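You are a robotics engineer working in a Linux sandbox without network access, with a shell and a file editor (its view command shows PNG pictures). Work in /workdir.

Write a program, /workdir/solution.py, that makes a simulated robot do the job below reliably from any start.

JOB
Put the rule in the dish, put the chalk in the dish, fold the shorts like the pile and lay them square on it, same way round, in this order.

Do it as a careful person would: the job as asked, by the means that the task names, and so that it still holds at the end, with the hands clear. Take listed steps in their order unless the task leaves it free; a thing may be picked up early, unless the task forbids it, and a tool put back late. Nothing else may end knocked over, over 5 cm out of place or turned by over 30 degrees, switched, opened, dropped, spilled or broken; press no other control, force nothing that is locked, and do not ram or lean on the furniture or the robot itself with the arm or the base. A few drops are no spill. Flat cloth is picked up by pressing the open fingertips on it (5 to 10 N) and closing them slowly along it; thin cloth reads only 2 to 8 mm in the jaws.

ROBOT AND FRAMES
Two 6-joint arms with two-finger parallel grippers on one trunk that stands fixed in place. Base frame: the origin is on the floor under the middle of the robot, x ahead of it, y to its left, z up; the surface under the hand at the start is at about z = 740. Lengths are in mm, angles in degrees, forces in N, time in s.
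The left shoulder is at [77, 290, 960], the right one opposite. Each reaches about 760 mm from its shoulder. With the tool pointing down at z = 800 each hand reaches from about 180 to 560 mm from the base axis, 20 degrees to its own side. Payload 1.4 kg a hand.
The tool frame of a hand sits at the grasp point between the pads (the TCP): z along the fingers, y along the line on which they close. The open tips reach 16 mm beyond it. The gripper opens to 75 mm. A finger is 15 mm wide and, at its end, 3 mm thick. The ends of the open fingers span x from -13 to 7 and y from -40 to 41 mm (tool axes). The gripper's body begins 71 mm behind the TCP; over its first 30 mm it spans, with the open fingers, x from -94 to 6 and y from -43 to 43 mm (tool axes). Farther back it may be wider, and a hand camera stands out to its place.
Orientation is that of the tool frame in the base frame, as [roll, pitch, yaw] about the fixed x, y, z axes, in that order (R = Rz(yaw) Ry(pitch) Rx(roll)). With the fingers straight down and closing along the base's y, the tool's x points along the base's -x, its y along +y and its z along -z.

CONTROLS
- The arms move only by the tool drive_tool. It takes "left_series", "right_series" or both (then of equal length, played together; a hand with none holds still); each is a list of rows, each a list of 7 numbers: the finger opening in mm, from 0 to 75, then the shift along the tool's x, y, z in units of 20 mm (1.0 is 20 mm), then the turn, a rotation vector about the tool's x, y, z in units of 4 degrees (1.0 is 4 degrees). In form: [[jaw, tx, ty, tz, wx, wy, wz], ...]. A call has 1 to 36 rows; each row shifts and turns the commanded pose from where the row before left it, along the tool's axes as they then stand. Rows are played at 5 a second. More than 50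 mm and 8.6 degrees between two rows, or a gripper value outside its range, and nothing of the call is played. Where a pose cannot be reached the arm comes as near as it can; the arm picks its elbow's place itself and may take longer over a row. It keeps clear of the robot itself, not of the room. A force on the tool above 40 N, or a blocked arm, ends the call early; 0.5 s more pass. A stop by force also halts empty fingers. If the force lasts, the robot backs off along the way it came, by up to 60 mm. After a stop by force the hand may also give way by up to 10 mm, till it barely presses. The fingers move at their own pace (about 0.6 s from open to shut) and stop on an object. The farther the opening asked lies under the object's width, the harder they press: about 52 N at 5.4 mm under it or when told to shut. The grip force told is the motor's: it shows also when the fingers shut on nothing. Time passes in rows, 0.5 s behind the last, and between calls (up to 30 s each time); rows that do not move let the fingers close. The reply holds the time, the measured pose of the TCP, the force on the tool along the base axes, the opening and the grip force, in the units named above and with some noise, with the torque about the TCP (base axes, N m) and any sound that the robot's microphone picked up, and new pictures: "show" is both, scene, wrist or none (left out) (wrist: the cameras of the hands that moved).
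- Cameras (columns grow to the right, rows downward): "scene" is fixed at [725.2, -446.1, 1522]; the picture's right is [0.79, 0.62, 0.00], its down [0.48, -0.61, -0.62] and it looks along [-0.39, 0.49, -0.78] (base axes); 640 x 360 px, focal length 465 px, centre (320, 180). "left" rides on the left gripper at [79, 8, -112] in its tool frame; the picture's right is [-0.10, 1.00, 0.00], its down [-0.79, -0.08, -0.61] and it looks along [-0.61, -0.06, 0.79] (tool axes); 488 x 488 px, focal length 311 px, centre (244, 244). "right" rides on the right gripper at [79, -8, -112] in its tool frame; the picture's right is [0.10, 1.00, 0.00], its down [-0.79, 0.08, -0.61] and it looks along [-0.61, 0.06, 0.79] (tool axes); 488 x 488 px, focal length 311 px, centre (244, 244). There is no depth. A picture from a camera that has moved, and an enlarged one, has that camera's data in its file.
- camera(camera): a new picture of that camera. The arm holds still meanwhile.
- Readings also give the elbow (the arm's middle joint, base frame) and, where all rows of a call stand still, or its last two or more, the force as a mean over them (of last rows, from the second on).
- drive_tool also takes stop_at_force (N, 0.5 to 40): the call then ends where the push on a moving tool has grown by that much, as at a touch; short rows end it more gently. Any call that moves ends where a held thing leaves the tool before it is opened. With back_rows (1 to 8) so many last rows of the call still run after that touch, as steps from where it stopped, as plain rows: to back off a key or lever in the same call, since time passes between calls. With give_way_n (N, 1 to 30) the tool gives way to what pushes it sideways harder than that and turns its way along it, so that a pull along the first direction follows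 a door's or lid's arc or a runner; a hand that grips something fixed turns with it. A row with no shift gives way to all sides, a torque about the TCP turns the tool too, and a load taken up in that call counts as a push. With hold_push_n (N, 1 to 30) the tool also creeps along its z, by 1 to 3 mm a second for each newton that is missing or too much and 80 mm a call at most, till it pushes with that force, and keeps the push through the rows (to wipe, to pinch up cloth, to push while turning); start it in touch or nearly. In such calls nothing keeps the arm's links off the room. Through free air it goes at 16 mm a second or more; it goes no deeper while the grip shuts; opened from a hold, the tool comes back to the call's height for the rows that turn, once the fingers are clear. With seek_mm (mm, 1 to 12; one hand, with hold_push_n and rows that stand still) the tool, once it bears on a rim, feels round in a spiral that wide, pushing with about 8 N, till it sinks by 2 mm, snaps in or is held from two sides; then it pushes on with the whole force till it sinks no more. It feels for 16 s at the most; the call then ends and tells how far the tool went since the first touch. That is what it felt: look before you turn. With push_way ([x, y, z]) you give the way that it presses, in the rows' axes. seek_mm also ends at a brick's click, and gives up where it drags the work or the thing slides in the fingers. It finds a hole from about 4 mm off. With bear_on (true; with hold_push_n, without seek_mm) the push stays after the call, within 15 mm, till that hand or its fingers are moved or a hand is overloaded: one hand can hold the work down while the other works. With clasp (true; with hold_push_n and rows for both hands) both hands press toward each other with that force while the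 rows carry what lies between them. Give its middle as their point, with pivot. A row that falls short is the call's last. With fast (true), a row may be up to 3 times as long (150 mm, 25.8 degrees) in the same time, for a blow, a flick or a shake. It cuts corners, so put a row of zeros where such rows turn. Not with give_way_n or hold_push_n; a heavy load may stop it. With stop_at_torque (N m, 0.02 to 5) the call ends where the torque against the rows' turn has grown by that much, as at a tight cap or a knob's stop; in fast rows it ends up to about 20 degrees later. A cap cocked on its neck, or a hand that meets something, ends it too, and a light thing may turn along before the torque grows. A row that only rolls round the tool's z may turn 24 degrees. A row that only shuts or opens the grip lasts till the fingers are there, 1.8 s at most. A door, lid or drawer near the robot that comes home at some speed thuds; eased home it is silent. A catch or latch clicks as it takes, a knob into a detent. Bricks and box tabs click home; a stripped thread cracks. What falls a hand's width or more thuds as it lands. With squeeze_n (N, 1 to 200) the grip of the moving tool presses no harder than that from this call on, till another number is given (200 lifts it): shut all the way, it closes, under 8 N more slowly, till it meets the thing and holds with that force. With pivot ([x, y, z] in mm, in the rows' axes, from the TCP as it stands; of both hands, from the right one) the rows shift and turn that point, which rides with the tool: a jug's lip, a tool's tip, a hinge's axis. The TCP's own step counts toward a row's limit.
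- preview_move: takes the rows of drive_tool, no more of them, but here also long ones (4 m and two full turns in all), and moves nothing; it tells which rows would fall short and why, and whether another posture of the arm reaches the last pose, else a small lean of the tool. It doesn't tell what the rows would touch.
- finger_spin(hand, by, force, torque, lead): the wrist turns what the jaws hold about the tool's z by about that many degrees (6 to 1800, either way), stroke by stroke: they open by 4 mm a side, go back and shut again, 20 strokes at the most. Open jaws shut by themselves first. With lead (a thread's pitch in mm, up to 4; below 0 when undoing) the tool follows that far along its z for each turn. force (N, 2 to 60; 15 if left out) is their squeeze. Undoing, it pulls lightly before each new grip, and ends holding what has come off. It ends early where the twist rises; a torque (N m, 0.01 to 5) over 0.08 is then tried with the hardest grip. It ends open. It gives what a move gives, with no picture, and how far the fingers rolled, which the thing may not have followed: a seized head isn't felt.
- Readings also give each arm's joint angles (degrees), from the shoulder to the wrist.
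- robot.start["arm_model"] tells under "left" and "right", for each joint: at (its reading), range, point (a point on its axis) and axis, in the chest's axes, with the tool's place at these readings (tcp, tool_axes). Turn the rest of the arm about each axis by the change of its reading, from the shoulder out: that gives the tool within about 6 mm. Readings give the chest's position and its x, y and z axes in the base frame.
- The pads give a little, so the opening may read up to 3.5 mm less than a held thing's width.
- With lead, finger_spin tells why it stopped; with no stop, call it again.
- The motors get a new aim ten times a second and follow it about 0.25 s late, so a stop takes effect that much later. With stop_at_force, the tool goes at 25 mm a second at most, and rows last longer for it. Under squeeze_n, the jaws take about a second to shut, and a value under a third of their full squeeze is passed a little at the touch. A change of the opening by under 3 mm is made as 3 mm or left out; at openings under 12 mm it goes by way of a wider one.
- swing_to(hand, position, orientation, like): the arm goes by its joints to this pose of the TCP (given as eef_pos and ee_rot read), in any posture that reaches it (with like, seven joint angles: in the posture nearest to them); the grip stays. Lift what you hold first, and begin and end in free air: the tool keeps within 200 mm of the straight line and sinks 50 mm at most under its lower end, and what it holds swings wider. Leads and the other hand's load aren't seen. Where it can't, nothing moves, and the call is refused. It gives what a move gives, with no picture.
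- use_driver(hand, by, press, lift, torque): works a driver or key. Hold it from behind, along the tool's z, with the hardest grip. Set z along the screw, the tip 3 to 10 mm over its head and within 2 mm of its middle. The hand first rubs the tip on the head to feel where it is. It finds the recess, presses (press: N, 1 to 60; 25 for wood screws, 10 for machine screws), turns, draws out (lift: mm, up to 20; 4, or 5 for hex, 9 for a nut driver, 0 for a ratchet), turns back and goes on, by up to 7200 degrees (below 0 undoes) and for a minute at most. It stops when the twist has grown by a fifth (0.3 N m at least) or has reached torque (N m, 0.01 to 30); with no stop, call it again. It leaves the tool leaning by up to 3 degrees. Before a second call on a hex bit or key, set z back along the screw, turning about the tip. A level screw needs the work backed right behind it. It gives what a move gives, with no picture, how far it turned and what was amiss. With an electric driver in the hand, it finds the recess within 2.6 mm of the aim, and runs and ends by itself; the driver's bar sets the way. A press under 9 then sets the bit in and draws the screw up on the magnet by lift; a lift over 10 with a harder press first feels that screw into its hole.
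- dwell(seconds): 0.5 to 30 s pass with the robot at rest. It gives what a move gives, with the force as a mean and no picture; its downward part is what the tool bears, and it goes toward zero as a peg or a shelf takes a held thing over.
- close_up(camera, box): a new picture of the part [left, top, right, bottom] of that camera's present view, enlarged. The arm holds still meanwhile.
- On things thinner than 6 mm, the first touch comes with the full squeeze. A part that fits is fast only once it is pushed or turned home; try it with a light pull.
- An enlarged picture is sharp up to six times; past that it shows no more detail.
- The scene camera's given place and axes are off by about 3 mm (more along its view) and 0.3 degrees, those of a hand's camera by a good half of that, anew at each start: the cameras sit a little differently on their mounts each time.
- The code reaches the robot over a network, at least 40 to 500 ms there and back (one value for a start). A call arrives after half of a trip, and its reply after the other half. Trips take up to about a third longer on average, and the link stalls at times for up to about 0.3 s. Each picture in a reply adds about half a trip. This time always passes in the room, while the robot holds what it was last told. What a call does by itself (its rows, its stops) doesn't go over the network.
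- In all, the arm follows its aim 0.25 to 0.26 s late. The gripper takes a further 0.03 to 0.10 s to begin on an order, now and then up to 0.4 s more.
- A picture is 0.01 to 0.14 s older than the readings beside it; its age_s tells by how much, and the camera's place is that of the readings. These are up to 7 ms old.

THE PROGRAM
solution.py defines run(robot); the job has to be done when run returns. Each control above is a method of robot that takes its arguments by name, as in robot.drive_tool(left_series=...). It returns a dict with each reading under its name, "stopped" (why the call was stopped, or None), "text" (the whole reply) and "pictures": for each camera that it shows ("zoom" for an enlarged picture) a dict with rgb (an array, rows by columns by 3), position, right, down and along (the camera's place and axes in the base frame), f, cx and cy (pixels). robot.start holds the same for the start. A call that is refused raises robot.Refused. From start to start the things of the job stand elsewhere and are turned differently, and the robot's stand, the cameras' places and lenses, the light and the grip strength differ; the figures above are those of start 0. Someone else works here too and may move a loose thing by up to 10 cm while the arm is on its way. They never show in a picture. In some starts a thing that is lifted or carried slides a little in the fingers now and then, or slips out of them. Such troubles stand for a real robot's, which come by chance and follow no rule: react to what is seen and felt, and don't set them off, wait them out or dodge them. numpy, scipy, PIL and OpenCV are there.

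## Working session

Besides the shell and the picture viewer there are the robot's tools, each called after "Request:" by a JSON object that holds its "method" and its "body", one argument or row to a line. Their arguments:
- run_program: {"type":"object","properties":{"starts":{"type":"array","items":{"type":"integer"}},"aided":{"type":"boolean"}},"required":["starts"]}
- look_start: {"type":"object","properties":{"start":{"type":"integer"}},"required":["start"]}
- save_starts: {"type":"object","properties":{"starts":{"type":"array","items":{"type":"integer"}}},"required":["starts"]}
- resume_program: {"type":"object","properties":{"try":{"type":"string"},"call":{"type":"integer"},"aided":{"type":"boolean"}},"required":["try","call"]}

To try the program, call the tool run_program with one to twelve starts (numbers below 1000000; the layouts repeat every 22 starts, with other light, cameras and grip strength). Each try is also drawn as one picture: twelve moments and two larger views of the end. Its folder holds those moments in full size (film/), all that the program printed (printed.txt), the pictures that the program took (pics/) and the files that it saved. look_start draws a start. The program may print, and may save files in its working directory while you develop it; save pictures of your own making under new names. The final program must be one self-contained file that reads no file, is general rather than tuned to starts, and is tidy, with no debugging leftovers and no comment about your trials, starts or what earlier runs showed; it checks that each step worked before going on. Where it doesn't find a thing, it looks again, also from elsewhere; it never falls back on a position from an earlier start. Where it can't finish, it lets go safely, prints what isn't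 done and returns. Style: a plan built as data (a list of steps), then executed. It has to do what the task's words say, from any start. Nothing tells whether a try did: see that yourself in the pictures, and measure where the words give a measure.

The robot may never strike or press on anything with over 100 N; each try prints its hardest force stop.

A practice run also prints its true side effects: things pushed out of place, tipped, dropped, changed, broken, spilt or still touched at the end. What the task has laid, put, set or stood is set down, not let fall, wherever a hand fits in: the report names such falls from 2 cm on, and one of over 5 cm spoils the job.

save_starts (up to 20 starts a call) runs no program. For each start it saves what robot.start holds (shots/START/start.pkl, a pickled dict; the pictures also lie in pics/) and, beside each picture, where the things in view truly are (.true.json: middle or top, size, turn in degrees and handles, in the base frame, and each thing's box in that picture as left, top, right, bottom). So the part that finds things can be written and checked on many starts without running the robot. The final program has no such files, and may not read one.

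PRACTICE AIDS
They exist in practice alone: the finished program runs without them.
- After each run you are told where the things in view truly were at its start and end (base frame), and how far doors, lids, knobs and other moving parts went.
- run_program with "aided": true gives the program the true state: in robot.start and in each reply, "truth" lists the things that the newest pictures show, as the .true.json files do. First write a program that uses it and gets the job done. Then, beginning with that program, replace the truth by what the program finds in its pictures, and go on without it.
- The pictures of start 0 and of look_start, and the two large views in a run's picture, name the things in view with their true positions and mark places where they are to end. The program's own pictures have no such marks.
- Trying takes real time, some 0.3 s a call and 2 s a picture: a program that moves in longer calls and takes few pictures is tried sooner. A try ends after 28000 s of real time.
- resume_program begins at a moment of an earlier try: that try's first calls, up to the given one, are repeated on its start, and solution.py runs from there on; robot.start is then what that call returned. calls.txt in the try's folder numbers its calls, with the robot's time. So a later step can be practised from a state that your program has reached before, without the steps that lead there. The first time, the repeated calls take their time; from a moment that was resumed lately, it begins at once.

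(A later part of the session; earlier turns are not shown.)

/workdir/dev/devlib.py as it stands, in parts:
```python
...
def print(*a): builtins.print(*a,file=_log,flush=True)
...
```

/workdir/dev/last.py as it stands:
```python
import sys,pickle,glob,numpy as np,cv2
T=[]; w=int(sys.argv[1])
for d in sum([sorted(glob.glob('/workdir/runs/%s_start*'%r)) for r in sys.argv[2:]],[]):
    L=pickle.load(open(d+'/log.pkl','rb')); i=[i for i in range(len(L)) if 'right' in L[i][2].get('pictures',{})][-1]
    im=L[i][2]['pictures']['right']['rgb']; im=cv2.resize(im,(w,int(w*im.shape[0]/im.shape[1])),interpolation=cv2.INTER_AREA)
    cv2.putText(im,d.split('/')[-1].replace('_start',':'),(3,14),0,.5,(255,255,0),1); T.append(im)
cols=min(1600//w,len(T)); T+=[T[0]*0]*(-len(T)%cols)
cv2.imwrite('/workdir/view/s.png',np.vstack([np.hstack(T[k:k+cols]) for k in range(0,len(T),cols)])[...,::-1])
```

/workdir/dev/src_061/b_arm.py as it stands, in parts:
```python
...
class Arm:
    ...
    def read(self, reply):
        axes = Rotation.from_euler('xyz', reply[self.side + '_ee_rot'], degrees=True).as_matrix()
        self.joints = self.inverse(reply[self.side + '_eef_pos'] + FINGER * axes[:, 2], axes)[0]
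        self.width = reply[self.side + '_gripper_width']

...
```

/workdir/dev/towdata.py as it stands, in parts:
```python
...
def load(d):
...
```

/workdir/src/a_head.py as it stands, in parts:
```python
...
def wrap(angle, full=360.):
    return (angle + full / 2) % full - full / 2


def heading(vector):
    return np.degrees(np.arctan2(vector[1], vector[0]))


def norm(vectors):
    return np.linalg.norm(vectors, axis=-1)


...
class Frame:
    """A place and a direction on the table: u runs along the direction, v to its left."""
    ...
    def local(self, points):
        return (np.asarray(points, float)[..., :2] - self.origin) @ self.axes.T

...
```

```bash
cd /workdir; python3 dev/score.py 062; python3 dev/t74.py 062 | cut -c1-150; python3 dev/last.py 400 062
```

```text
062:332 out waist  -1 crease  -4 spine  -3 hem  -9 | size  -5 -12 ang  0.4 margin  13 | under  24 top 804 neck [-3 -3] | S1 [11, 17, -4, 24] S2hem [-71, -309] | [2.7 3. ] 0.1 276 pile F(592.6 -579.7 7.0)
062:333 out waist  -3 crease  15 spine  -7 hem  -4 | size  12 -11 ang -1.5 margin   0 | under  30 top 813 neck [ -3 -12] | S1 [18, 14, -6, 2] S2hem [-77, -309] | [0.8 0.7] -0.4 275 pile F(535.7 -638.8 6.0)
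062:335 out waist  -3 crease  -5 spine   8 hem -13 | size  -8  -5 ang -0.3 margin   7 | under  32 top 809 neck [-3  5] | S1 [5, 17, -9, 19] S2hem [-63, -319] | [ 4.3 -5.9] -0.7 276 pile F(610.6 -635.7 8.0)
062:337 out waist   0 crease   0 spine  18 hem -23 | size   0  -5 ang  4.4 margin  -3 | under  22 top 800 neck [-15  13] | S1 [22, -3, -1, 3] S2hem [-60, -281] | [2.5 0.9] -0.1 278 pile F(587.5 -657.4 3.0)
062:340 out waist   0 crease  14 spine   2 hem  -7 | size  14  -5 ang  2.5 margin   1 | under  57 top 804 neck [-7  2] | S1 [11, 34, -6, 26] S2hem [-74, -307] | [ 3. -1.1] -0.3 274 pile F(637.6 -603.7 8.0)
062:341 out waist   0 crease  11 spine -10 hem  -2 | size  11 -12 ang -0.5 margin   4 | under  22 top 812 neck [  0 -13] | S1 [11, -1, -5, 4] S2hem [-84, -308] | [ 0.7 -1.6] 0.1 278 pile F(500.6 -643.7 7.0)
062:344 out waist  -1 crease   7 spine  -1 hem  -7 | size   6  -8 ang  1.6 margin   8 | under  18 top 811 neck [-9 -1] | S1 [8, 4, -9, 3] S2hem [-81, -315] | [7.5 4.2] -0.0 277 pile F(600.3 -678.2 -5.0)
062:351 out waist   6 crease   6 spine   1 hem -14 | size  12 -13 ang  1.2 margin   9 | under  40 top 807 neck [ 1 -4] | S1 [19, 11, -14, -5] S2hem [-89, -282] | [9. 3.2] 0.5 278 pile F(584.7 -617.0 5.0)
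062:355 out waist   1 crease   6 spine   4 hem  -2 | size   7   2 ang -1.9 margin   9 | under  24 top 809 neck [ 1 -9] | S1 [19, 7, -5, 5] S2hem [-73, -314] | [1.5 1.9] -0.3 275 pile F(535.7 -638.8 6.0)
062:357 out waist -10 crease   2 spine   2 hem -17 | size  -8 -15 ang  0.7 margin   8 | under  38 top 809 neck [-11   2] | S1 [6, 17, -12, 4] S2hem [-63, -309] | [ 1.2 -5.4] -0.8 271 pile F(610.6 -635.7 8.0)
062:359 out waist  -2 crease   4 spine  27 hem -26 | size   2   1 ang  7.4 margin -12 | under  33 top 801 neck [-28  18] | S1 [13, -9, -2, 4] S2hem [-68, -297] | [0.2 5.2] 0.0 277 pile F(586.5 -658.4 3.0)
062:362 out waist  -7 crease   2 spine  -6 hem  -2 | size  -5  -8 ang  0.0 margin  13 | under  40 top 811 neck [-7 -6] | S1 [18, 25, -4, 22] S2hem [-74, -312] | [2. 2.6] -0.3 277 pile F(637.6 -603.7 8.0)
mean [ -1.7   4.8   2.9 -10.5   3.2  -7.6   1.2   4.8] sd [ 3.8  6.1 10.1  7.9  7.9  5.2  2.5  6.9]
062_start332 pile  592 -579   7 R 641 swing 32 planend -1.4 pe [3 3] | tip [-253 -250] F [-6  4] | last watch F [ 55 116] err [-2 -8] z 748/744 | errs
062_start333 pile  535 -638   6 R 649 swing 28 planend -0.9 pe [1 1] | tip [-261 -235] F [-5 -3] | last watch F [ 64 105] err [ -5 -11] z 749/754 | er
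062_start335 pile  610 -635   8 R 702 swing 30 planend -0.4 pe [ 4 -6] | tip [-251 -247] F [-7 11] | last watch F [ 51 128] err [  3 -17] z 748/751 | 
062_start337 pile  587 -657   3 R 677 swing 36 planend -0.2 pe [2 1] | tip [-251 -240] F [-19  22] | last watch F [ 46 161] err [  8 -10] z 747/759 | 
062_start340 pile  637 -603   8 R 695 swing 33 planend -0.1 pe [ 3 -1] | tip [-248 -255] F [-13   8] | last watch F [ 59 149] err [  4 -12] z 750/748 
062_start341 pile  500 -643   7 R 653 swing 25 planend -1.3 pe [ 1 -2] | tip [-258 -240] F [-5 -6] | last watch F [ 63 107] err [ -4 -12] z 748/756 | 
062_start344 pile  600 -678  -5 R 661 swing 50 planend -0.8 pe [8 4] | tip [-244 -242] F [-14   3] | last watch F [ 62 126] err [ 4 -3] z 747/752 | er
062_start351 pile  584 -617   5 R 649 swing 38 planend -0.5 pe [9 3] | tip [-248 -238] F [-6  5] | last watch F [ 52 136] err [1 4] z 747/759 | errs [
062_start355 pile  535 -638   6 R 653 swing 26 planend -1.1 pe [2 2] | tip [-250 -237] F [-3 -3] | last watch F [ 58 108] err [-1 -8] z 748/755 | errs
062_start357 pile  610 -635   8 R 695 swing 28 planend -0.0 pe [ 1 -5] | tip [-253 -240] F [-15   7] | last watch F [ 54 144] err [ 11 -20] z 749/750 
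062_start359 pile  586 -658   3 R 676 swing 37 planend  0.2 pe [0 5] | tip [-258 -241] F [-38  31] | last watch F [ 28 142] err [ 2 -1] z 747/760 | er
062_start362 pile  637 -603   8 R 677 swing 34 planend -0.0 pe [2 3] | tip [-259 -240] F [-11   1] | last watch F [ 61 147] err [ 4 -4] z 748/752 | er
```

```bash
cd /workdir && python3 dev/t57.py 057:205 062:337 062:359 056:7; for r in 057_start205 062_start337 062_start359; do grep -E "S1|S2|stroke|tow " runs/$r/my.txt | cut -c1-200; done
```

```text
057_start205 [ 587.5 -657.4] 3.0
206 tip [-94 324] 24 lag [-4  3] R 402 neck [131 592] len 349 diag 6.1 waist 6.0 pull 136 sway 121 hem [ 89 272] plan 3.5
210 tip [-69 257] 24 lag [-5  3] R 443 neck [ 94 565] len 348 diag 18.1 waist 18.1 pull 66 sway 40 hem [120 243] plan 15.6
214 tip [-43 194] 24 lag [-6  6] R 489 neck [ 68 524] len 348 diag 27.3 waist 27.3 pull 68 sway 32 hem [147 210] plan 25.6
218 tip [-24 135] 43 lag [-7  6] R 533 neck [ 51 469] len 342 diag 33.3 waist 33.6 pull 64 sway 22 hem [160 163] plan 32.6
222 tip [-17  67] 73 lag [-4  5] R 575 neck [ 44 392] len 330 diag 35.3 waist 35.5 pull 52 sway 8 hem [159  86] plan 35.1
226 tip [-29   4] 81 lag [ 0 -5] R 603 neck [ 50 321] len 326 diag 32.0 waist 31.8 pull 35 sway -5 hem [146   9] plan 33.1
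230 tip [-52 -56] 84 lag [-1 -4] R 627 neck [ 64 250] len 327 diag 25.3 waist 25.6 pull 25 sway -9 hem [118 -73] plan 27.6
234 tip [ -92 -100] 80 lag [-2 -7] R 634 neck [ 83 189] len 338 diag 14.9 waist 13.6 pull 4 sway -19 hem [  84 -129] plan 16.8
238 tip [-142 -137] 82 lag [-4 -1] R 634 neck [ 81 119] len 339 diag 5.0 waist 1.5 pull -8 sway -21 hem [  28 -191] plan 4.0
242 tip [-196 -169] 69 lag [-4 -6] R 635 neck [58 60] len 342 diag -1.9 waist -4.8 pull -13 sway -20 hem [ -22 -242] plan -2.6
243 tip [-219 -204] 62 lag [-8 -4] R 656 neck [34 31] len 344 diag -1.2 waist -2.4 pull 13 sway 5 hem [ -43 -274] plan -2.4
244 tip [-248 -243] 52 lag [-7 -5] R 681 neck [ 17 -14] len 349 diag -3.2 waist -3.3 pull 9 sway 4 hem [ -74 -316] plan -1.9
245 tip [-249 -243] 48 lag [-6 -5] R 680 neck [ 17 -14] len 350 diag -3.4 waist -3.3 pull 304 sway 299 hem [ -75 -317] plan None
246 tip [-251 -248] 58 lag [-4  0] R 684 neck [ 12 -21] len 347 diag -3.3 waist -3.3 pull 22 sway 17 hem [ -80 -324] plan None
247 tip [-255 -254] 65 lag [-1  6] R 688 neck [ 12 -20] len 354 diag -2.9 waist -3.3 pull 14 sway 8 hem [ -80 -324] plan None
248 tip [-297 -226] 162 lag [ 2 10] R 648 neck [ 12 -20] len 371 diag -10.4 waist -3.3 pull 282 sway 284 hem [ -80 -324] plan None
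249 tip [-313   67] 237 lag [-1  7] R 371 neck [ 12 -20] len 337 diag 301.0 waist -3.3 pull 229 sway -80 hem [ -80 -324] plan None
062_start337 [ 587.5 -657.4] 3.0
210 tip [-87 337] 23 lag [-6  2] R 407 neck [130 599] len 340 diag 6.4 waist 5.8 pull 136 sway 121 hem [ 97 314] plan 3.3
214 tip [-70 270] 23 lag [-5  2] R 437 neck [ 90 569] len 340 diag 17.8 waist 17.5 pull 60 sway 33 hem [114 283] plan 14.9
218 tip [-49 207] 23 lag [-7  5] R 479 neck [ 59 529] len 339 diag 27.4 waist 26.9 pull 65 sway 29 hem [131 250] plan 24.7
222 tip [-32 148] 38 lag [-7  6] R 519 neck [ 37 478] len 336 diag 34.2 waist 34.0 pull 62 sway 20 hem [141 207] plan 32.3
226 tip [-23  80] 68 lag [-5  6] R 563 neck [ 18 404] len 327 diag 38.8 waist 39.3 pull 53 sway 6 hem [141 131] plan 36.1
230 tip [-32  17] 81 lag [-1 -5] R 593 neck [ 19 336] len 322 diag 36.9 waist 37.3 pull 38 sway -7 hem [131  57] plan 36.2
234 tip [-50 -49] 90 lag [-4  0] R 624 neck [ 32 256] len 316 diag 31.0 waist 31.5 pull 31 sway -9 hem [112 -38] plan 32.1
238 tip [-86 -94] 79 lag [-3 -9] R 633 neck [ 49 208] len 330 diag 21.9 waist 21.6 pull 7 sway -23 hem [ 86 -90] plan 21.7
242 tip [-130 -132] 80 lag [-6 -6] R 637 neck [ 47 152] len 334 diag 14.1 waist 12.9 pull -3 sway -26 hem [  45 -153] plan 10.9
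246 tip [-178 -164] 69 lag [-5 -7] R 639 neck [ 35 100] len 339 diag 7.1 waist 3.6 pull -10 sway -26 hem [   5 -203] plan 4.6
247 tip [-212 -190] 60 lag [-7 -9] R 646 neck [18 65] len 342 diag 4.0 waist 3.8 pull -6 sway -18 hem [ -28 -236] plan 0.8
248 tip [-244 -232] 53 lag [-10  -8] R 672 neck [-10  23] len 345 diag 3.4 waist 5.4 pull 8 sway -4 hem [ -60 -279] plan -0.3
249 tip [-245 -233] 52 lag [-9 -7] R 673 neck [-10  22] len 346 diag 3.4 waist 5.4 pull 19 sway 7 hem [ -60 -280] plan None
250 tip [-251 -240] 56 lag [-3  0] R 677 neck [-16  12] len 345 diag 3.0 waist 5.1 pull 4 sway -7 hem [ -68 -290] plan None
251 tip [-254 -240] 55 lag [0 1] R 676 neck [-15  13] len 348 diag 2.7 waist 4.7 pull -38 sway -50 hem [ -69 -289] plan None
252 tip [-296 -219] 161 lag [ 1 10] R 642 neck [-15  13] len 364 diag -4.4 waist 4.7 pull 289 sway 285 hem [ -69 -289] plan None
253 tip [-313   67] 236 lag [-1  6] R 371 neck [-15  13] len 302 diag 305.7 waist 4.7 pull 229 sway -85 hem [ -69 -289] plan None
062_start359 [ 586.5 -658.4] 3.0
208 tip [-81 310] 23 lag [-5  5] R 417 neck [116 593] len 345 diag 11.2 waist 10.9 pull 136 sway 116 hem [107 290] plan 8.4
212 tip [-65 241] 23 lag [-4  6] R 451 neck [ 74 554] len 342 diag 22.1 waist 22.3 pull 59 sway 29 hem [123 254] plan 20.0
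216 tip [-46 180] 27 lag [-5  6] R 492 neck [ 43 510] len 341 diag 30.8 waist 30.8 pull 63 sway 24 hem [137 221] plan 29.0
220 tip [-31 107] 56 lag [-4  6] R 540 neck [ 18 436] len 332 diag 37.4 waist 37.3 pull 58 sway 12 hem [142 154] plan 36.1
224 tip [-33  48] 83 lag [1 1] R 573 neck [ 11 368] len 323 diag 38.3 waist 37.8 pull 45 sway -2 hem [135  83] plan 37.7
228 tip [-45 -11] 86 lag [ 0 -3] R 601 neck [ 18 303] len 319 diag 34.6 waist 33.9 pull 34 sway -9 hem [124  12] plan 35.6
232 tip [-67 -66] 88 lag [-1 -4] R 624 neck [ 25 244] len 323 diag 29.4 waist 29.7 pull 24 sway -14 hem [103 -56] plan 30.4
236 tip [-106 -122] 85 lag [-3  0] R 643 neck [ 33 180] len 331 diag 21.3 waist 23.3 pull 12 sway -18 hem [  74 -119] plan 19.8
240 tip [-153 -154] 63 lag [-3 -7] R 643 neck [ 33 129] len 339 diag 12.6 waist 12.3 pull -10 sway -31 hem [  34 -168] plan 11.9
244 tip [-199 -192] 55 lag [-5 -8] R 654 neck [ 8 82] len 343 diag 8.9 waist 9.8 pull -5 sway -22 hem [  -5 -217] plan 7.3
245 tip [-223 -207] 47 lag [-6 -8] R 658 neck [-4 56] len 342 diag 6.1 waist 11.5 pull -11 sway -26 hem [ -27 -240] plan 3.7
246 tip [-253 -231] 48 lag [-7 -7] R 668 neck [-19  26] len 347 diag 3.7 waist 8.1 pull -6 sway -18 hem [ -57 -270] plan 0.2
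247 tip [-253 -231] 48 lag [-7 -7] R 669 neck [-19  25] len 347 diag 3.7 waist 8.2 pull 43 sway 31 hem [ -57 -270] plan None
248 tip [-258 -241] 57 lag [-2  3] R 676 neck [-27  18] len 346 diag 4.2 waist 8.4 pull 20 sway 7 hem [ -63 -281] plan None
249 tip [-260 -244] 60 lag [0 6] R 678 neck [-27  18] len 350 diag 4.3 waist 8.4 pull 9 sway -4 hem [ -63 -281] plan None
250 tip [-303 -219] 159 lag [ 2 11] R 641 neck [-28  18] len 363 diag -3.3 waist 8.8 pull 286 sway 280 hem [ -63 -281] plan None
251 tip [-311   66] 236 lag [-2  9] R 373 neck [-28  18] len 287 diag 306.4 waist 8.8 pull 228 sway -87 hem [ -63 -281] plan None
s/056_start7 [ 587.5 -657.4] 3.0
215 tip [-77 328] 24 lag [-5  4] R 418 neck [118 606] len 339 diag 10.9 waist 10.5 pull 136 sway 117 hem [109 288] plan 6.4
219 tip [-54 259] 23 lag [-5  4] R 457 neck [ 75 573] len 339 diag 23.8 waist 23.4 pull 64 sway 32 hem [135 260] plan 18.8
223 tip [-29 196] 23 lag [-7  5] R 502 neck [ 43 527] len 338 diag 33.7 waist 33.6 pull 68 sway 25 hem [158 227] plan 29.3
227 tip [-11 138] 44 lag [-7  6] R 543 neck [ 21 469] len 332 diag 40.5 waist 40.1 pull 63 sway 14 hem [168 179] plan 36.0
231 tip [-9 77] 67 lag [ 0 -3] R 576 neck [ 11 405] len 329 diag 42.6 waist 42.2 pull 48 sway -3 hem [164 112] plan 38.7
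235 tip [-14  25] 81 lag [-1 -3] R 602 neck [ 15 347] len 323 diag 40.9 waist 40.7 pull 40 sway -9 hem [155  43] plan 38.6
239 tip [-29 -31] 86 lag [-2 -4] R 627 neck [ 31 282] len 318 diag 35.2 waist 35.1 pull 31 sway -12 hem [140 -36] plan 34.6
243 tip [-55 -83] 86 lag [-3 -2] R 645 neck [ 47 224] len 323 diag 27.6 waist 27.1 pull 19 sway -17 hem [ 109 -106] plan 27.1
247 tip [ -98 -128] 80 lag [-3 -4] R 652 neck [ 60 165] len 333 diag 17.7 waist 16.6 pull 2 sway -24 hem [  75 -163] plan 15.3
251 tip [-145 -159] 74 lag [-7 -2] R 652 neck [ 53 115] len 337 diag 10.2 waist 7.4 pull -10 sway -29 hem [  30 -209] plan 5.5
255 tip [-193 -187] 55 lag [-7 -9] R 652 neck [36 65] len 340 diag 3.7 waist 1.6 pull -14 sway -26 hem [ -15 -251] plan 0.2
256 tip [-211 -205] 50 lag [ -9 -10] R 660 neck [21 44] len 340 diag 3.0 waist 2.8 pull -0 sway -12 hem [ -34 -272] plan -1.3
257 tip [-236 -242] 48 lag [-8 -4] R 684 neck [ 0 11] len 346 diag 3.0 waist 4.2 pull 12 sway 1 hem [ -59 -311] plan -1.5
258 tip [-237 -243] 47 lag [-8 -4] R 685 neck [ 0 10] len 346 diag 2.9 waist 4.2 pull 6 sway -6 hem [ -60 -312] plan None
259 tip [-241 -249] 59 lag [-4  3] R 689 neck [-5  3] len 344 diag 2.9 waist 4.2 pull 16 sway 4 hem [ -65 -320] plan None
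260 tip [-245 -245] 50 lag [ 0 -2] R 684 neck [-5  2] len 343 diag 1.8 waist 3.9 pull 270 sway 259 hem [ -70 -320] plan None
261 tip [-246 -249] 57 lag [1 3] R 687 neck [-5  2] len 346 diag 2.2 waist 3.9 pull 36 sway 25 hem [ -70 -320] plan None
262 tip [-287 -223] 163 lag [2 9] R 649 neck [-5  2] len 360 diag -5.4 waist 3.9 pull 284 sway 281 hem [ -70 -320] plan None
263 tip [-313   66] 241 lag [-1  8] R 372 neck [-5  2] len 314 diag 304.2 waist 3.9 pull 231 sway -81 hem [ -70 -320] plan None
   need stroke 99 right F(366.7 -378.5 -5.0) [ -1.3 -14.6] ()
S1 result hem [8.9 6.1] waist [-4.2 10.9] z [760. 742. 745. 766.] top 767.0
S2 result F(717.0 -47.0 -0.9) corners [[-274, -266], [-75, -314], [0, 0], [-262, -5]] own [[-100, -310], [-75, -314], [0, -192], [-4, -191]] top 783.0
   tow 205 grip [-249.8 -243.4] to go 718 angle 6.5 end -1.5
   tow 209 grip [-248.7 -242.9] to go 669 angle 18.6 end -1.5
   tow 213 grip [-248.3 -242.4] to go 603 angle 28.6 end -1.5
   tow 217 grip [-248.7 -242.9] to go 538 angle 35.6 end -1.5
   tow 221 grip [-248.5 -242.3] to go 479 angle 38.1 end -1.5
   tow 225 grip [-248.5 -242.3] to go 411 angle 36.1 end -1.5
   tow 229 grip [-248.5 -242.3] to go 348 angle 30.6 end -1.5
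   tow 233 grip [-248.5 -242.3] to go 282 angle 19.8 end -1.5
   tow 237 grip [-248.5 -242.3] to go 222 angle 7.0 end -1.5
   tow 241 grip [-248.5 -242.3] to go 161 angle 0.4 end -1.6
   tow 242 grip [-248.5 -242.3] to go 98 angle 0.6 end -1.6
   tow 243 grip [-248.5 -242.3] to go 58 angle 1.1 end -1.7
   need stroke 100 right F(369.1 -376.5 -4.8) [ -1.1 -13.6] ()
S1 result hem [22.  -2.9] waist [-1.  3.] z [766. 742. 744. 769.] top 769.0
S2 result F(720.0 -42.0 -1.6) corners [[-264, -278], [-60, -281], [0, 4], [-260, -10]] own [[-93, -313], [-60, -281], [0, -182], [1, -191]] top 782.0
   tow 209 grip [-246.4 -244.7] to go 703 angle 6.3 end -0.1
   tow 213 grip [-245.3 -245.1] to go 656 angle 17.9 end -0.1
   tow 217 grip [-245.9 -243.9] to go 593 angle 27.7 end -0.1
   tow 221 grip [-247.3 -243.6] to go 533 angle 35.3 end -0.1
   tow 225 grip [-247.9 -242.9] to go 476 angle 39.1 end -0.1
   tow 229 grip [-247.9 -242.9] to go 411 angle 39.2 end -0.1
   tow 233 grip [-247.9 -242.9] to go 350 angle 35.1 end -0.1
   tow 237 grip [-247.9 -242.9] to go 283 angle 24.7 end -0.1
   tow 241 grip [-247.9 -242.9] to go 224 angle 13.9 end -0.1
   tow 245 grip [-247.9 -242.9] to go 165 angle 7.6 end -0.1
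   tow 246 grip [-247.9 -242.9] to go 108 angle 3.8 end -0.1
   tow 247 grip [-247.9 -242.9] to go 65 angle 2.7 end -0.2
   need stroke 100 right F(366.7 -374.4 -4.8) [ -1.1 -13.1] ()
S1 result hem [13. -9.] waist [-2.  4.] z [755. 742. 744. 770.] top 770.0
S2 result F(723.0 -36.0 0.3) corners [[-266, -282], [-68, -297], [0, 3], [-257, -13]] own [[-88, -309], [-68, -297], [0, -183], [2, -193]] top 785.0
   tow 207 grip [-251.8 -244.4] to go 699 angle 11.4 end -0.3
   tow 211 grip [-251.3 -245.8] to go 632 angle 23.0 end -0.3
   tow 215 grip [-250.4 -245. ] to go 567 angle 32.0 end -0.3
   tow 219 grip [-251.3 -245. ] to go 508 angle 39.1 end -0.2
   tow 223 grip [-251.3 -245. ] to go 438 angle 40.7 end -0.2
   tow 227 grip [-251.3 -245. ] to go 380 angle 38.6 end -0.2
   tow 231 grip [-251.3 -245. ] to go 321 angle 33.4 end -0.2
   tow 235 grip [-251.3 -245. ] to go 261 angle 22.8 end -0.1
   tow 239 grip [-251.3 -245. ] to go 194 angle 14.9 end 0.0
   tow 243 grip [-251.3 -245. ] to go 136 angle 10.3 end 0.7
   tow 244 grip [-251.3 -245. ] to go 76 angle 6.7 end 0.4
   tow 245 grip [-251.3 -245. ] to go 48 angle 3.2 end 0.2
```

View /workdir/view/s.png

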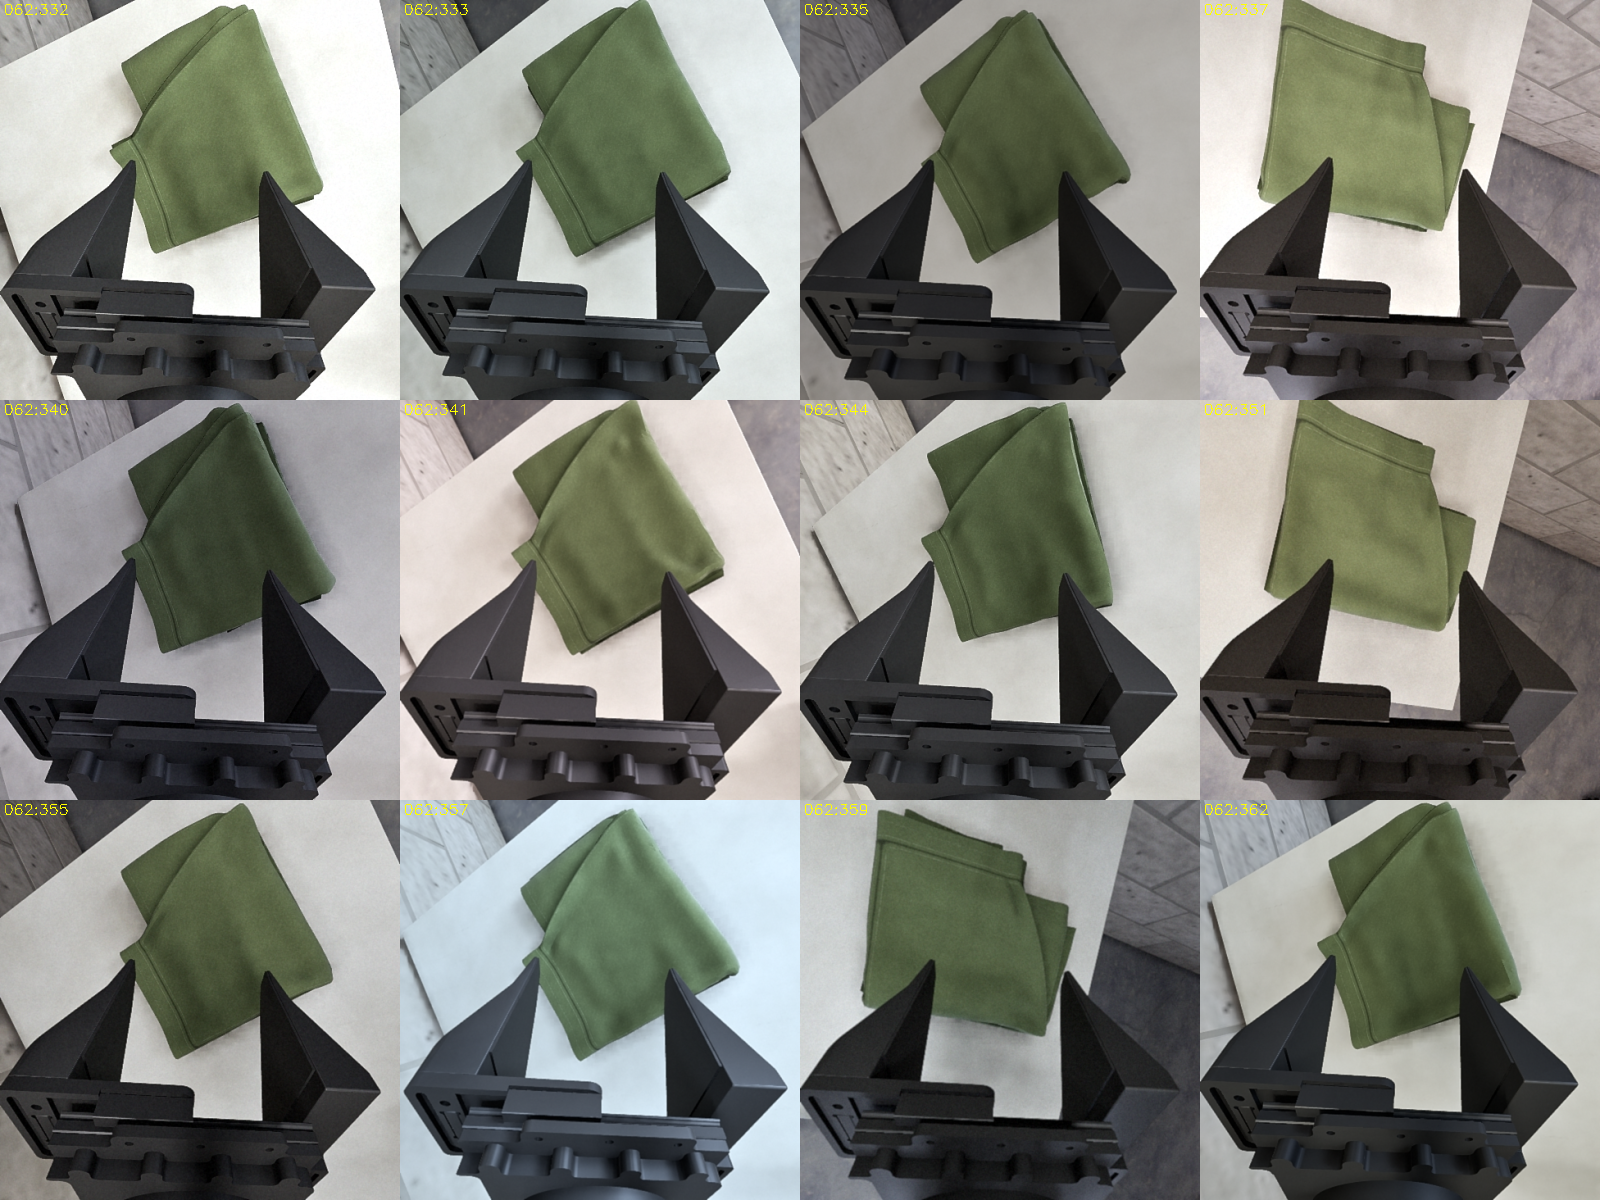

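```bash
cd /workdir && cat > dev/t84.py <<'E'
exec(open('/workdir/dev/off.py').read())
import re,glob
def fold(t,f):
    P=f.local(np.array(t['own_corners']+[t['neck']])); d=P[4]-P[2]; d/=norm(d); return (P[2]+P[3])/2+196*d,P
out=[]
for d in sorted(sum([glob.glob('/workdir/runs/%s_start*'%a) for a in sys.argv[1:]],[])):
    txt=open(d+'/my.txt').read(); L=pickle.load(open(d+'/log.pkl','rb'))
    try:
        a=int(re.search(r'checkpoint locate_folded call (\d+)',txt)[1]); b=int(re.search(r'checkpoint lay_on_pile call (\d+)',txt)[1])
        f=np.array(re.search(r'LAID.* pile F\((.*?)\)',txt)[1].split(),float); f=Frame(f[:2],f[2])
    except Exception: continue
    tows={int(m[0])+1:m[1:] for m in re.findall(r'tow (\d+) grip \[(.*?)\] to go (\d+) angle (\S+) end (\S+)',txt)}
    S=[]
    for i in range(a,b):
        n,kw,r=L[i]
        if 'right_series' not in kw or r['right_gripper_width']>20: continue
        t=[x for x in r.get('truth',[]) if x['name']=='work shorts']
        if not t: continue
        F,P=fold(t[0],f); tip,aim=r['true_tips']['right']
        S.append(dict(i=i,tip=f.local(tip),z=tip[2]-740,aim=f.local(aim),F=F,P=P,C=f.local(np.array(t[0]['corners'])),plan=tows.get(i) and float(tows[i][2])-f.angle,end=tows.get(i) and float(tows[i][3]),grip=tows.get(i) and np.array(tows[i][0].split(),float)))
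    t=[x for k in range(b,len(L)) for x in L[k][2].get('truth',[]) if x['name']=='work shorts'][0]; F,P=fold(t,f)
    out.append(dict(run=d.split('/')[-1],f=f.origin,ang=f.angle,S=S,F=F,P=P,C=f.local(np.array(t['corners']))))
pickle.dump(out,open('/workdir/dev/t84.pkl','wb')); print(len(out))
E
python3 dev/t84.py 054 055 056 057 062
cat > dev/t85.py <<'E'
exec(open('/workdir/dev/off.py').read())
R=pickle.load(open('/workdir/dev/t84.pkl','rb'))
rows=[]
for k,r in enumerate(R):
    S=r['S']; g0=S[0]['grip']; 
    ang=lambda s:wrap(heading(s['tip']-s['F'])+135.5)
    for a,b in zip(S,S[1:]):
        d=b['tip']-a['tip']; L=norm(d)
        if L<15: continue
        m=(ang(a)+ang(b))/2; sway=wrap(heading(d)+135.5-m)
        rows.append([k,(a['tip'][1]+b['tip'][1])/2,(a['tip'][0]+b['tip'][0])/2,L,sway,ang(b)-ang(a),m,heading(d)+135.5-ang(a)])
A=np.array(rows)
for lo,hi in ((250,400),(150,250),(80,150),(20,80),(-40,20),(-90,-40),(-130,-90),(-165,-130),(-195,-165),(-220,-195),(-270,-220)):
    B=A[(A[:,1]>lo)&(A[:,1]<=hi)]; y=B[:,5]/B[:,3]*100; x=B[:,7]
    M=np.c_[np.ones(len(B)),x-x.mean()]; c=np.linalg.lstsq(M*B[:,3:4],y*B[:,3],rcond=None)[0]; res=(y-M@c)*B[:,3]/100
    s=np.sin(np.radians(B[:,4]-8)); climb=np.where((B[:,1]>-145)&(B[:,1]<-65),-6.2/80*abs(np.sin(np.radians(B[:,7]+B[:,6]-135.5))),0)*100; mod=np.degrees(s/(1+.8*s*s)/195)*100+climb
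    print('v %4d..%4d n %3d L %2.0f sway %5.1f+-%4.1f turn/100mm %6.1f (model %6.1f) gain %.2f res %.1f deg'%(lo,hi,len(B),B[:,3].mean(),x.mean(),x.std(),c[0],np.average(mod,weights=B[:,3]**2),c[1],res.std()))
E
python3 dev/t85.py
```

```text
60
v  250.. 400 n  46 L 64 sway  54.2+-12.7 turn/100mm   16.7 (model   13.7) gain 0.33 res 0.9 deg
v  150.. 250 n  95 L 63 sway  42.6+-16.1 turn/100mm   12.4 (model   11.8) gain 0.37 res 1.3 deg
v   80.. 150 n  71 L 67 sway  25.8+-19.4 turn/100mm    6.1 (model    7.1) gain 0.44 res 1.9 deg
v   20..  80 n  59 L 62 sway   6.1+-15.5 turn/100mm   -0.8 (model   -0.2) gain 0.50 res 1.5 deg
v  -40..  20 n  62 L 61 sway  -8.1+-11.8 turn/100mm   -7.3 (model   -6.1) gain 0.44 res 1.2 deg
v  -90.. -40 n  60 L 60 sway -22.3+- 7.6 turn/100mm  -14.0 (model  -14.1) gain 0.36 res 1.2 deg
v -130.. -90 n  65 L 61 sway -31.0+- 7.6 turn/100mm  -17.3 (model  -17.1) gain 0.21 res 1.3 deg
v -165..-130 n  68 L 60 sway -30.0+-12.9 turn/100mm  -13.8 (model  -13.6) gain 0.38 res 1.6 deg
v -195..-165 n  60 L 48 sway  -8.4+-13.2 turn/100mm   -3.6 (model   -7.7) gain 0.36 res 1.1 deg
v -220..-195 n  47 L 40 sway   0.8+-10.8 turn/100mm   -1.7 (model   -2.9) gain 0.29 res 0.9 deg
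v -270..-220 n  45 L 41 sway   6.0+- 9.3 turn/100mm   -0.9 (model   -1.5) gain 0.27 res 0.5 deg
```

```bash
cd /workdir && cat dev/devlib.py; echo ------; cat dev/e28.py; echo -----; cat src/d_hands.py
```

```text
import pickle, time, builtins, os, traceback, copy
_log=open('my.txt','a')
def print(*a): builtins.print(*a,file=_log,flush=True)
np.set_printoptions(precision=1,suppress=True,linewidth=200)
class Log:
    def __init__(self, robot, base=0):
        self.robot = robot; self.start = robot.start; self.Refused = robot.Refused; self.base = base
        self.calls = [('start', {}, robot.start)]; self.last = robot.start; self.truth = {}; self.note(robot.start)
    def note(self, r):
        for t in r.get('truth', []): self.truth[t['name'] if t['name'] != 'folded shorts' else 'pile%d' % (t['centre'][2] > 756)] = t
    def __getattr__(self, name):
        f = getattr(self.robot, name)
        def call(**kw):
            t = time.time()
            r = f(**kw)
            r['real'] = time.time() - t
            self.calls.append((name, kw, r)); self.note(r)
            if 'left_eef_pos' in r: self.last = r
            if r.get('stopped') or 'out of reach' in r.get('text',''): print('  ! call', self.n(), r.get('stopped'), [l for l in r['text'].split('\n') if 'reach' in l])
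            return r
        return call
    def n(self): return self.base + len(self.calls) - 1
    def save(self):
        pickle.dump(self.calls, open('log.pkl', 'wb'))
def variant(tag):
    for i in range(100):
        try:
            os.close(os.open(f'/tmp/variant_{tag}_{i}', os.O_CREAT | os.O_EXCL)); return i
        except FileExistsError: pass
def start_no():
    return int(os.getcwd().split('start')[-1].split('_')[0])
Frame.__repr__ = lambda f: 'F(%.1f %.1f %.1f)' % (*f.origin, f.angle)
def _dump(o):
    if isinstance(o, dict): return ('dict', [(_dump(k), _dump(v)) for k, v in o.items()])
    if isinstance(o, list): return ('list', [_dump(v) for v in o])
    if isinstance(o, Thing): return ('thing', o.name)
    if isinstance(o, Pile): return ('pile', [_dump(v) for v in o])
    if isinstance(o, Grip): return ('grip', [_dump(v) for v in o])
    if isinstance(o, (Frame, Shorts, Arm, FixedCamera, Hands, Job)): return ('obj', type(o).__name__, _dump({k: v for k, v in vars(o).items() if k not in ('robot', 'sights')}))
    return ('raw', o)
def _load(d):
    if d[0] == 'dict': return {_load(k): _load(v) for k, v in d[1]}
    if d[0] == 'list': return [_load(v) for v in d[1]]
    if d[0] == 'thing': return dict(rule=RULE, chalk=CHALK, dish=DISH)[d[1]]
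    if d[0] == 'pile': return Pile(*[_load(v) for v in d[1]][:3])
    if d[0] == 'grip': return Grip(*[_load(v) for v in d[1]])
    if d[0] == 'obj':
        o = object.__new__(globals()[d[1]]); vars(o).update(_load(d[2])); return o
    return d[1]
def checkpoint(job, tag):
    h = job.hands; h.grip('left', h.jaws['left'], 1); r = h.robot
    pickle.dump((r.n(), _dump(job), r.truth), open('state_%d.pkl' % round(r.last['clock'] * 10), 'wb'))
    print('== checkpoint', tag, 'call', r.n(), 'clock', r.last['clock'], 'real', round(time.time() - _t0))
_t0 = time.time()
def make_job(robot):
    if robot.start['clock'] < .05: return Job(Log(robot))
    import glob
    c = robot.start['clock']
    files = [f for f in glob.glob('/workdir/runs/*_start%d/state_*.pkl' % start_no()) if abs(int(f.split('_')[-1][:-4]) / 10 - c) < .16]
    f = sorted(files)[-1]; n, d, truth = pickle.load(open(f, 'rb')); job = _load(d)
    job.hands.robot = Log(robot, n); job.hands.robot.truth = {**truth, **job.hands.robot.truth}
    for a in job.hands.arms.values(): a.read(robot.start)
    print('resumed from', f); return job
def run(robot):
    job = make_job(robot)
    try: body(job)
    except Exception: print(traceback.format_exc()[-900:])
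    finally: job.hands.robot.save()
def true_frame(job, name):
    t = job.hands.robot.truth.get(name)
    return t and Frame(t['centre'][:2], wrap(t['yaw'] + 90 * (t['size'][0] < t['size'][1]), 180))
def snap(job, centre=(450, -250, 780), half=330):
    robot = job.hands.robot
    if not hasattr(snap, 'p'): snap.p = robot.camera(camera='scene')['pictures']['scene']
    p = snap.p; d = np.array(centre) - p['position']; z = d @ p['along']
    u, v, h = p['cx'] + p['f'] * (d @ p['right']) / z, p['cy'] + p['f'] * (d @ p['down']) / z, half * p['f'] / z
    h = min(h, 179); w = h * 16 / 9; u = np.clip(u, w, 640 - w); v = np.clip(v, h, 360 - h)
    return robot.close_up(camera='scene', box=[int(u - w), int(v - h), int(u + w), int(v + h)])
def truths(job):
    T = job.hands.robot.truth
    for k in ('work shorts', 'pile1'):
        t = T.get(k)
        if t: print('   T', k, {a: (np.round(b).astype(int).tolist() if a != 'yaw' else b) for a, b in t.items() if a in ('centre', 'size', 'yaw', 'own_corners', 'corners', 'neck', 'top_z')})
_look = Hands.look
def look(self, *cameras):
    sights = _look(self, *cameras)
    for s, c, call in zip(sights, cameras, self.robot.calls[-len(cameras):]): call[2]['pictures'][c].update(true_place=s.place, true_axes=s.axes)
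    return sights
Hands.look = look
_play = Hands.play
def play(self, rows, **options):
    r = _play(self, rows, **options); self.robot.calls[-1][2]['true_tips'] = {s: (self.pose(s), self.aimed(s)) and (self.pose(s).tip, self.aimed(s).tip) for s in SIDES}; return r
Hands.play = play
_track = track; _job = [None]
def track(sights, frame, *a, **k):
    r = _track(sights, frame, *a, **k); robot = _job[0].hands.robot; t = robot.truth.get('work shorts')
    print('   track', robot.n(), frame, '->', r[0], 'sd', r[1], 'z %.1f' % r[2], 'truth', t and r[0].local(np.array(t['own_corners'] + [t['neck']])).round().astype(int).tolist()); return r
_make_job = make_job
def make_job(robot):
    _job[0] = _make_job(robot); return _job[0]
def report1(job):
    c = np.array(job.hands.robot.truth['work shorts']['own_corners']); f = job.frame
    print('S1 result hem', f.local(c[0]) - f.local(c[1]), 'waist', f.local(c[3]) - f.local(c[2]), 'z', c[:, 2], 'top', job.hands.robot.truth['work shorts']['top_z'])
def report3(job):
    T = job.hands.robot.truth; t, p = T['work shorts'], T['pile1']; f = Frame(p['centre'][:2], p['yaw'] + 90).moved(139, 158.5)
    print('RESULT pile est', f.local(job.pile.frame.origin), round(job.pile.frame.angle - f.angle, 1), 'corners', f.local(np.array(t['corners'])).round().tolist(), 'own', f.local(np.array(t['own_corners'] + [t['neck']])).round().tolist(), 'top', t['top_z'])
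------
def pile_truth(job):
    p = job.hands.robot.truth['pile1']; return Frame(p['centre'][:2], p['yaw'] + 90).moved(139, 158.5)
def ints(a): return np.round(a).astype(int).tolist()
def rep(job, tag):
    h = job.hands; t = h.robot.truth['work shorts']; f = job.true; P = np.array(t['own_corners'] + [t['neck']]); tip = h.pose('right').tip
    print(tag, h.robot.n(), 'tip', ints(f.local(tip)), round(tip[2]), 'w', round(h.arms['right'].width), 'F', ints(h.robot.last['right_ft_force']), 'corners', ints(f.local(np.array(t['corners']))), 'own', ints(f.local(P)), 'z', ints(P[:, 2]), 'top', t['top_z'], 'pile', f.local(pile_truth(job).origin))
def view(job):
    job.hands.look_at('right', raised(job.true.world([-139, -158]), 780), [-40, 40, 400]); rep(job, 'view')
def at(job, u, v, z, jaw=None, yaw=-90, pitch=0, roll=30, **k):
    f = job.true
    return job.hands.arms['right'].reach(raised(f.world([u, v]), z), f.angle + yaw, pitch, roll, jaw, floor=z + 15, room=5, **k)
def body(job):
    h = job.hands; v = variant('a'); job.true = pile_truth(job); print('variant', v); view(job)
    if v == 0:
        h.travel(right=at(job, -35, 75, 860, 0, level=.2)); h.settle(right=at(job, -35, 75, 766, level=.2)); rep(job, 'down')
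        for y in (45, 30, 20, 10):
            h.settle(8., right=at(job, -35, y, 766, level=.2)); rep(job, 'push')
        h.move(dict(right=[at(job, -35, 60, 775, level=.2), at(job, -35, 60, 860, level=.2)]), 15.)
    if v in (1, 2):
        h.travel(right=at(job, -35, -130, 870, 0)); h.settle(right=at(job, -35, -130, 805)); rep(job, 'above')
        if v == 1: h.touch('right', 4)
        else: h.settle(8., right=at(job, -35, -130, 779))
        rep(job, 'down')
        for _ in range(3):
            h.move(dict(right=[shifted(h.aimed('right'), -10 * job.true.v)]), 6., **(h.pressing('right', 4) if v == 1 else {})); rep(job, 'stroke')
        h.move(dict(right=[backed(h.aimed('right'), 0, 80)]), 15.)
    view(job)
-----
# ---------------------------------------------------------------- moving

class Hands:
    """Moves both arms in true poses and takes pictures."""

    def __init__(self, robot):
        self.robot, self.scene = robot, FixedCamera()
        self.arms = {side: Arm(robot.start, side) for side in SIDES}
        self.jaws = {side: 75. for side in SIDES}

    def pose(self, side):
        return self.arms[side].true(self.arms[side].joints)

    def aimed(self, side):
        """The pose that a hand was last told to take."""
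        return self.arms[side].true(self.arms[side].command)

    def holds(self, side, least=1.):
        return self.jaws[side] == 0 and self.arms[side].width > least

    def look(self, *cameras):
        balls = np.vstack([arm.balls() for arm in self.arms.values()])
        return [Sight(self.robot.camera(camera=name)['pictures'][name], self.arms.get(name, self.scene), balls)
                for name in cameras]

    def look_at(self, side, target, offset):
        """Takes a picture of target from about that far off, if the hand can get there."""
        pose = self.arms[side].aim(target, target + offset, self.arms[SIDES[side == 'left']])
        if pose is None:
            return []
        self.travel(**{side: pose})
        return self.look(side)

    def play(self, rows, **options):
        """Plays rows of any number. Tells why they stopped early, if so."""
        for first in range(0, len(next(iter(rows.values()))), 36):
            reply = self.robot.drive_tool(**{side + '_series': series[first:first + 36]
                                             for side, series in rows.items()}, **options)
            for arm in self.arms.values():
                arm.read(reply)
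            if reply['stopped']:
                break
        for arm in map(self.arms.get, rows):
            if reply['stopped'] or 'out of reach' in reply['text'] and np.abs(arm.joints - arm.command).max() > .07:
                arm.command = arm.joints
            elif 'hold_push_n' in options:
                arm.rebase(UP * (arm.forward(arm.joints)[0] - arm.forward(arm.command)[0]))
        return reply['stopped']

    def move(self, keys, step=30., by_joints=False, rest=0, **options):
        """Drives the hands through their lists of key poses, in step, then lets them rest for some rows."""
        keys = {side: [self.aimed(side), *poses] for side, poses in keys.items()}
        counts = np.max([[self.arms[side].count(first, last, step, by_joints) for first, last in zip(poses, poses[1:])]
                         for side, poses in keys.items()], axis=0)
        rows = {}
        for side, poses in keys.items():
            arm, way, jaws = self.arms[side], [self.arms[side].command], []
            for first, last, count in zip(poses, poses[1:], counts):
                self.jaws[side] = self.jaws[side] if last.jaw is None else float(last.jaw)
                way += list(arm.between(first, last, count, by_joints)[1:])
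                jaws += [self.jaws[side]] * count
            shifts, turns = arm.steps(way + way[-1:] * rest)
            rows[side] = np.c_[jaws + jaws[-1:] * rest, shifts / 20, turns / 4].tolist()
            arm.command = way[-1]
        return self.play(rows, **options)

    def travel(self, **goals):
        """Swings the hands through free air. Pressing may have left their commands lower than was thought."""
        for side in goals:
            sunk = self.aimed(side).tip[2] - self.pose(side).tip[2]
            if sunk > 9:
                self.arms[side].rebase(-sunk * UP)
        if self.move({side: [goal] for side, goal in goals.items()}, 38., by_joints=True):
            raise Failed('a hand was stopped on its way')

    def settle(self, step=30., **goals):
        """Goes straight to poses in free air, and makes up for what the soft joints stay behind."""
        for _ in range(3):
            stopped = self.move({side: [goal] for side, goal in goals.items()}, step, rest=3)
            misses = {side: self.pose(side).tip - goal.tip for side, goal in goals.items()}
            if stopped or max(map(norm, misses.values())) < 4.5:
                return stopped
            for side, miss in misses.items():
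                self.arms[side].rebase(.6 * miss)

    def grip(self, side, jaw, rows=4, **options):
        self.jaws[side] = float(jaw)
        return self.play({side: [[self.jaws[side]] + [0.] * 6] * rows}, **options)

    def pressing(self, side, force):
        """The options of a call in which the hand presses down with this force."""
        return dict(hold_push_n=force, push_way=(-self.pose(side).axes[2]).tolist())

    def touch(self, side, force):
        """Lets the hand sink until it bears on something. The lighter the push, the slower it sinks."""
        for _ in range(9):
            height = self.pose(side).tip[2]
            self.grip(side, self.jaws[side], 3 if force > 5 else 9, **self.pressing(side, force))
            if height - self.pose(side).tip[2] < 4:
                return
        raise Failed(f'the {side} hand finds nothing under it')

    def withdraw(self, *sides):
        """Draws open hands back along their fingers, and up."""
        for _ in range(2):
            if not self.move({side: [backed(self.aimed(side), 40, 15), backed(self.aimed(side), 60, 70)]
                              for side in sides}):
                return
        raise Failed('a hand does not come clear')

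    def park(self, *sides):
        self.travel(**{side: Pose(np.array(PARKED[side][:3]), tool_axes(*PARKED[side][3:]), 75) for side in sides})
```

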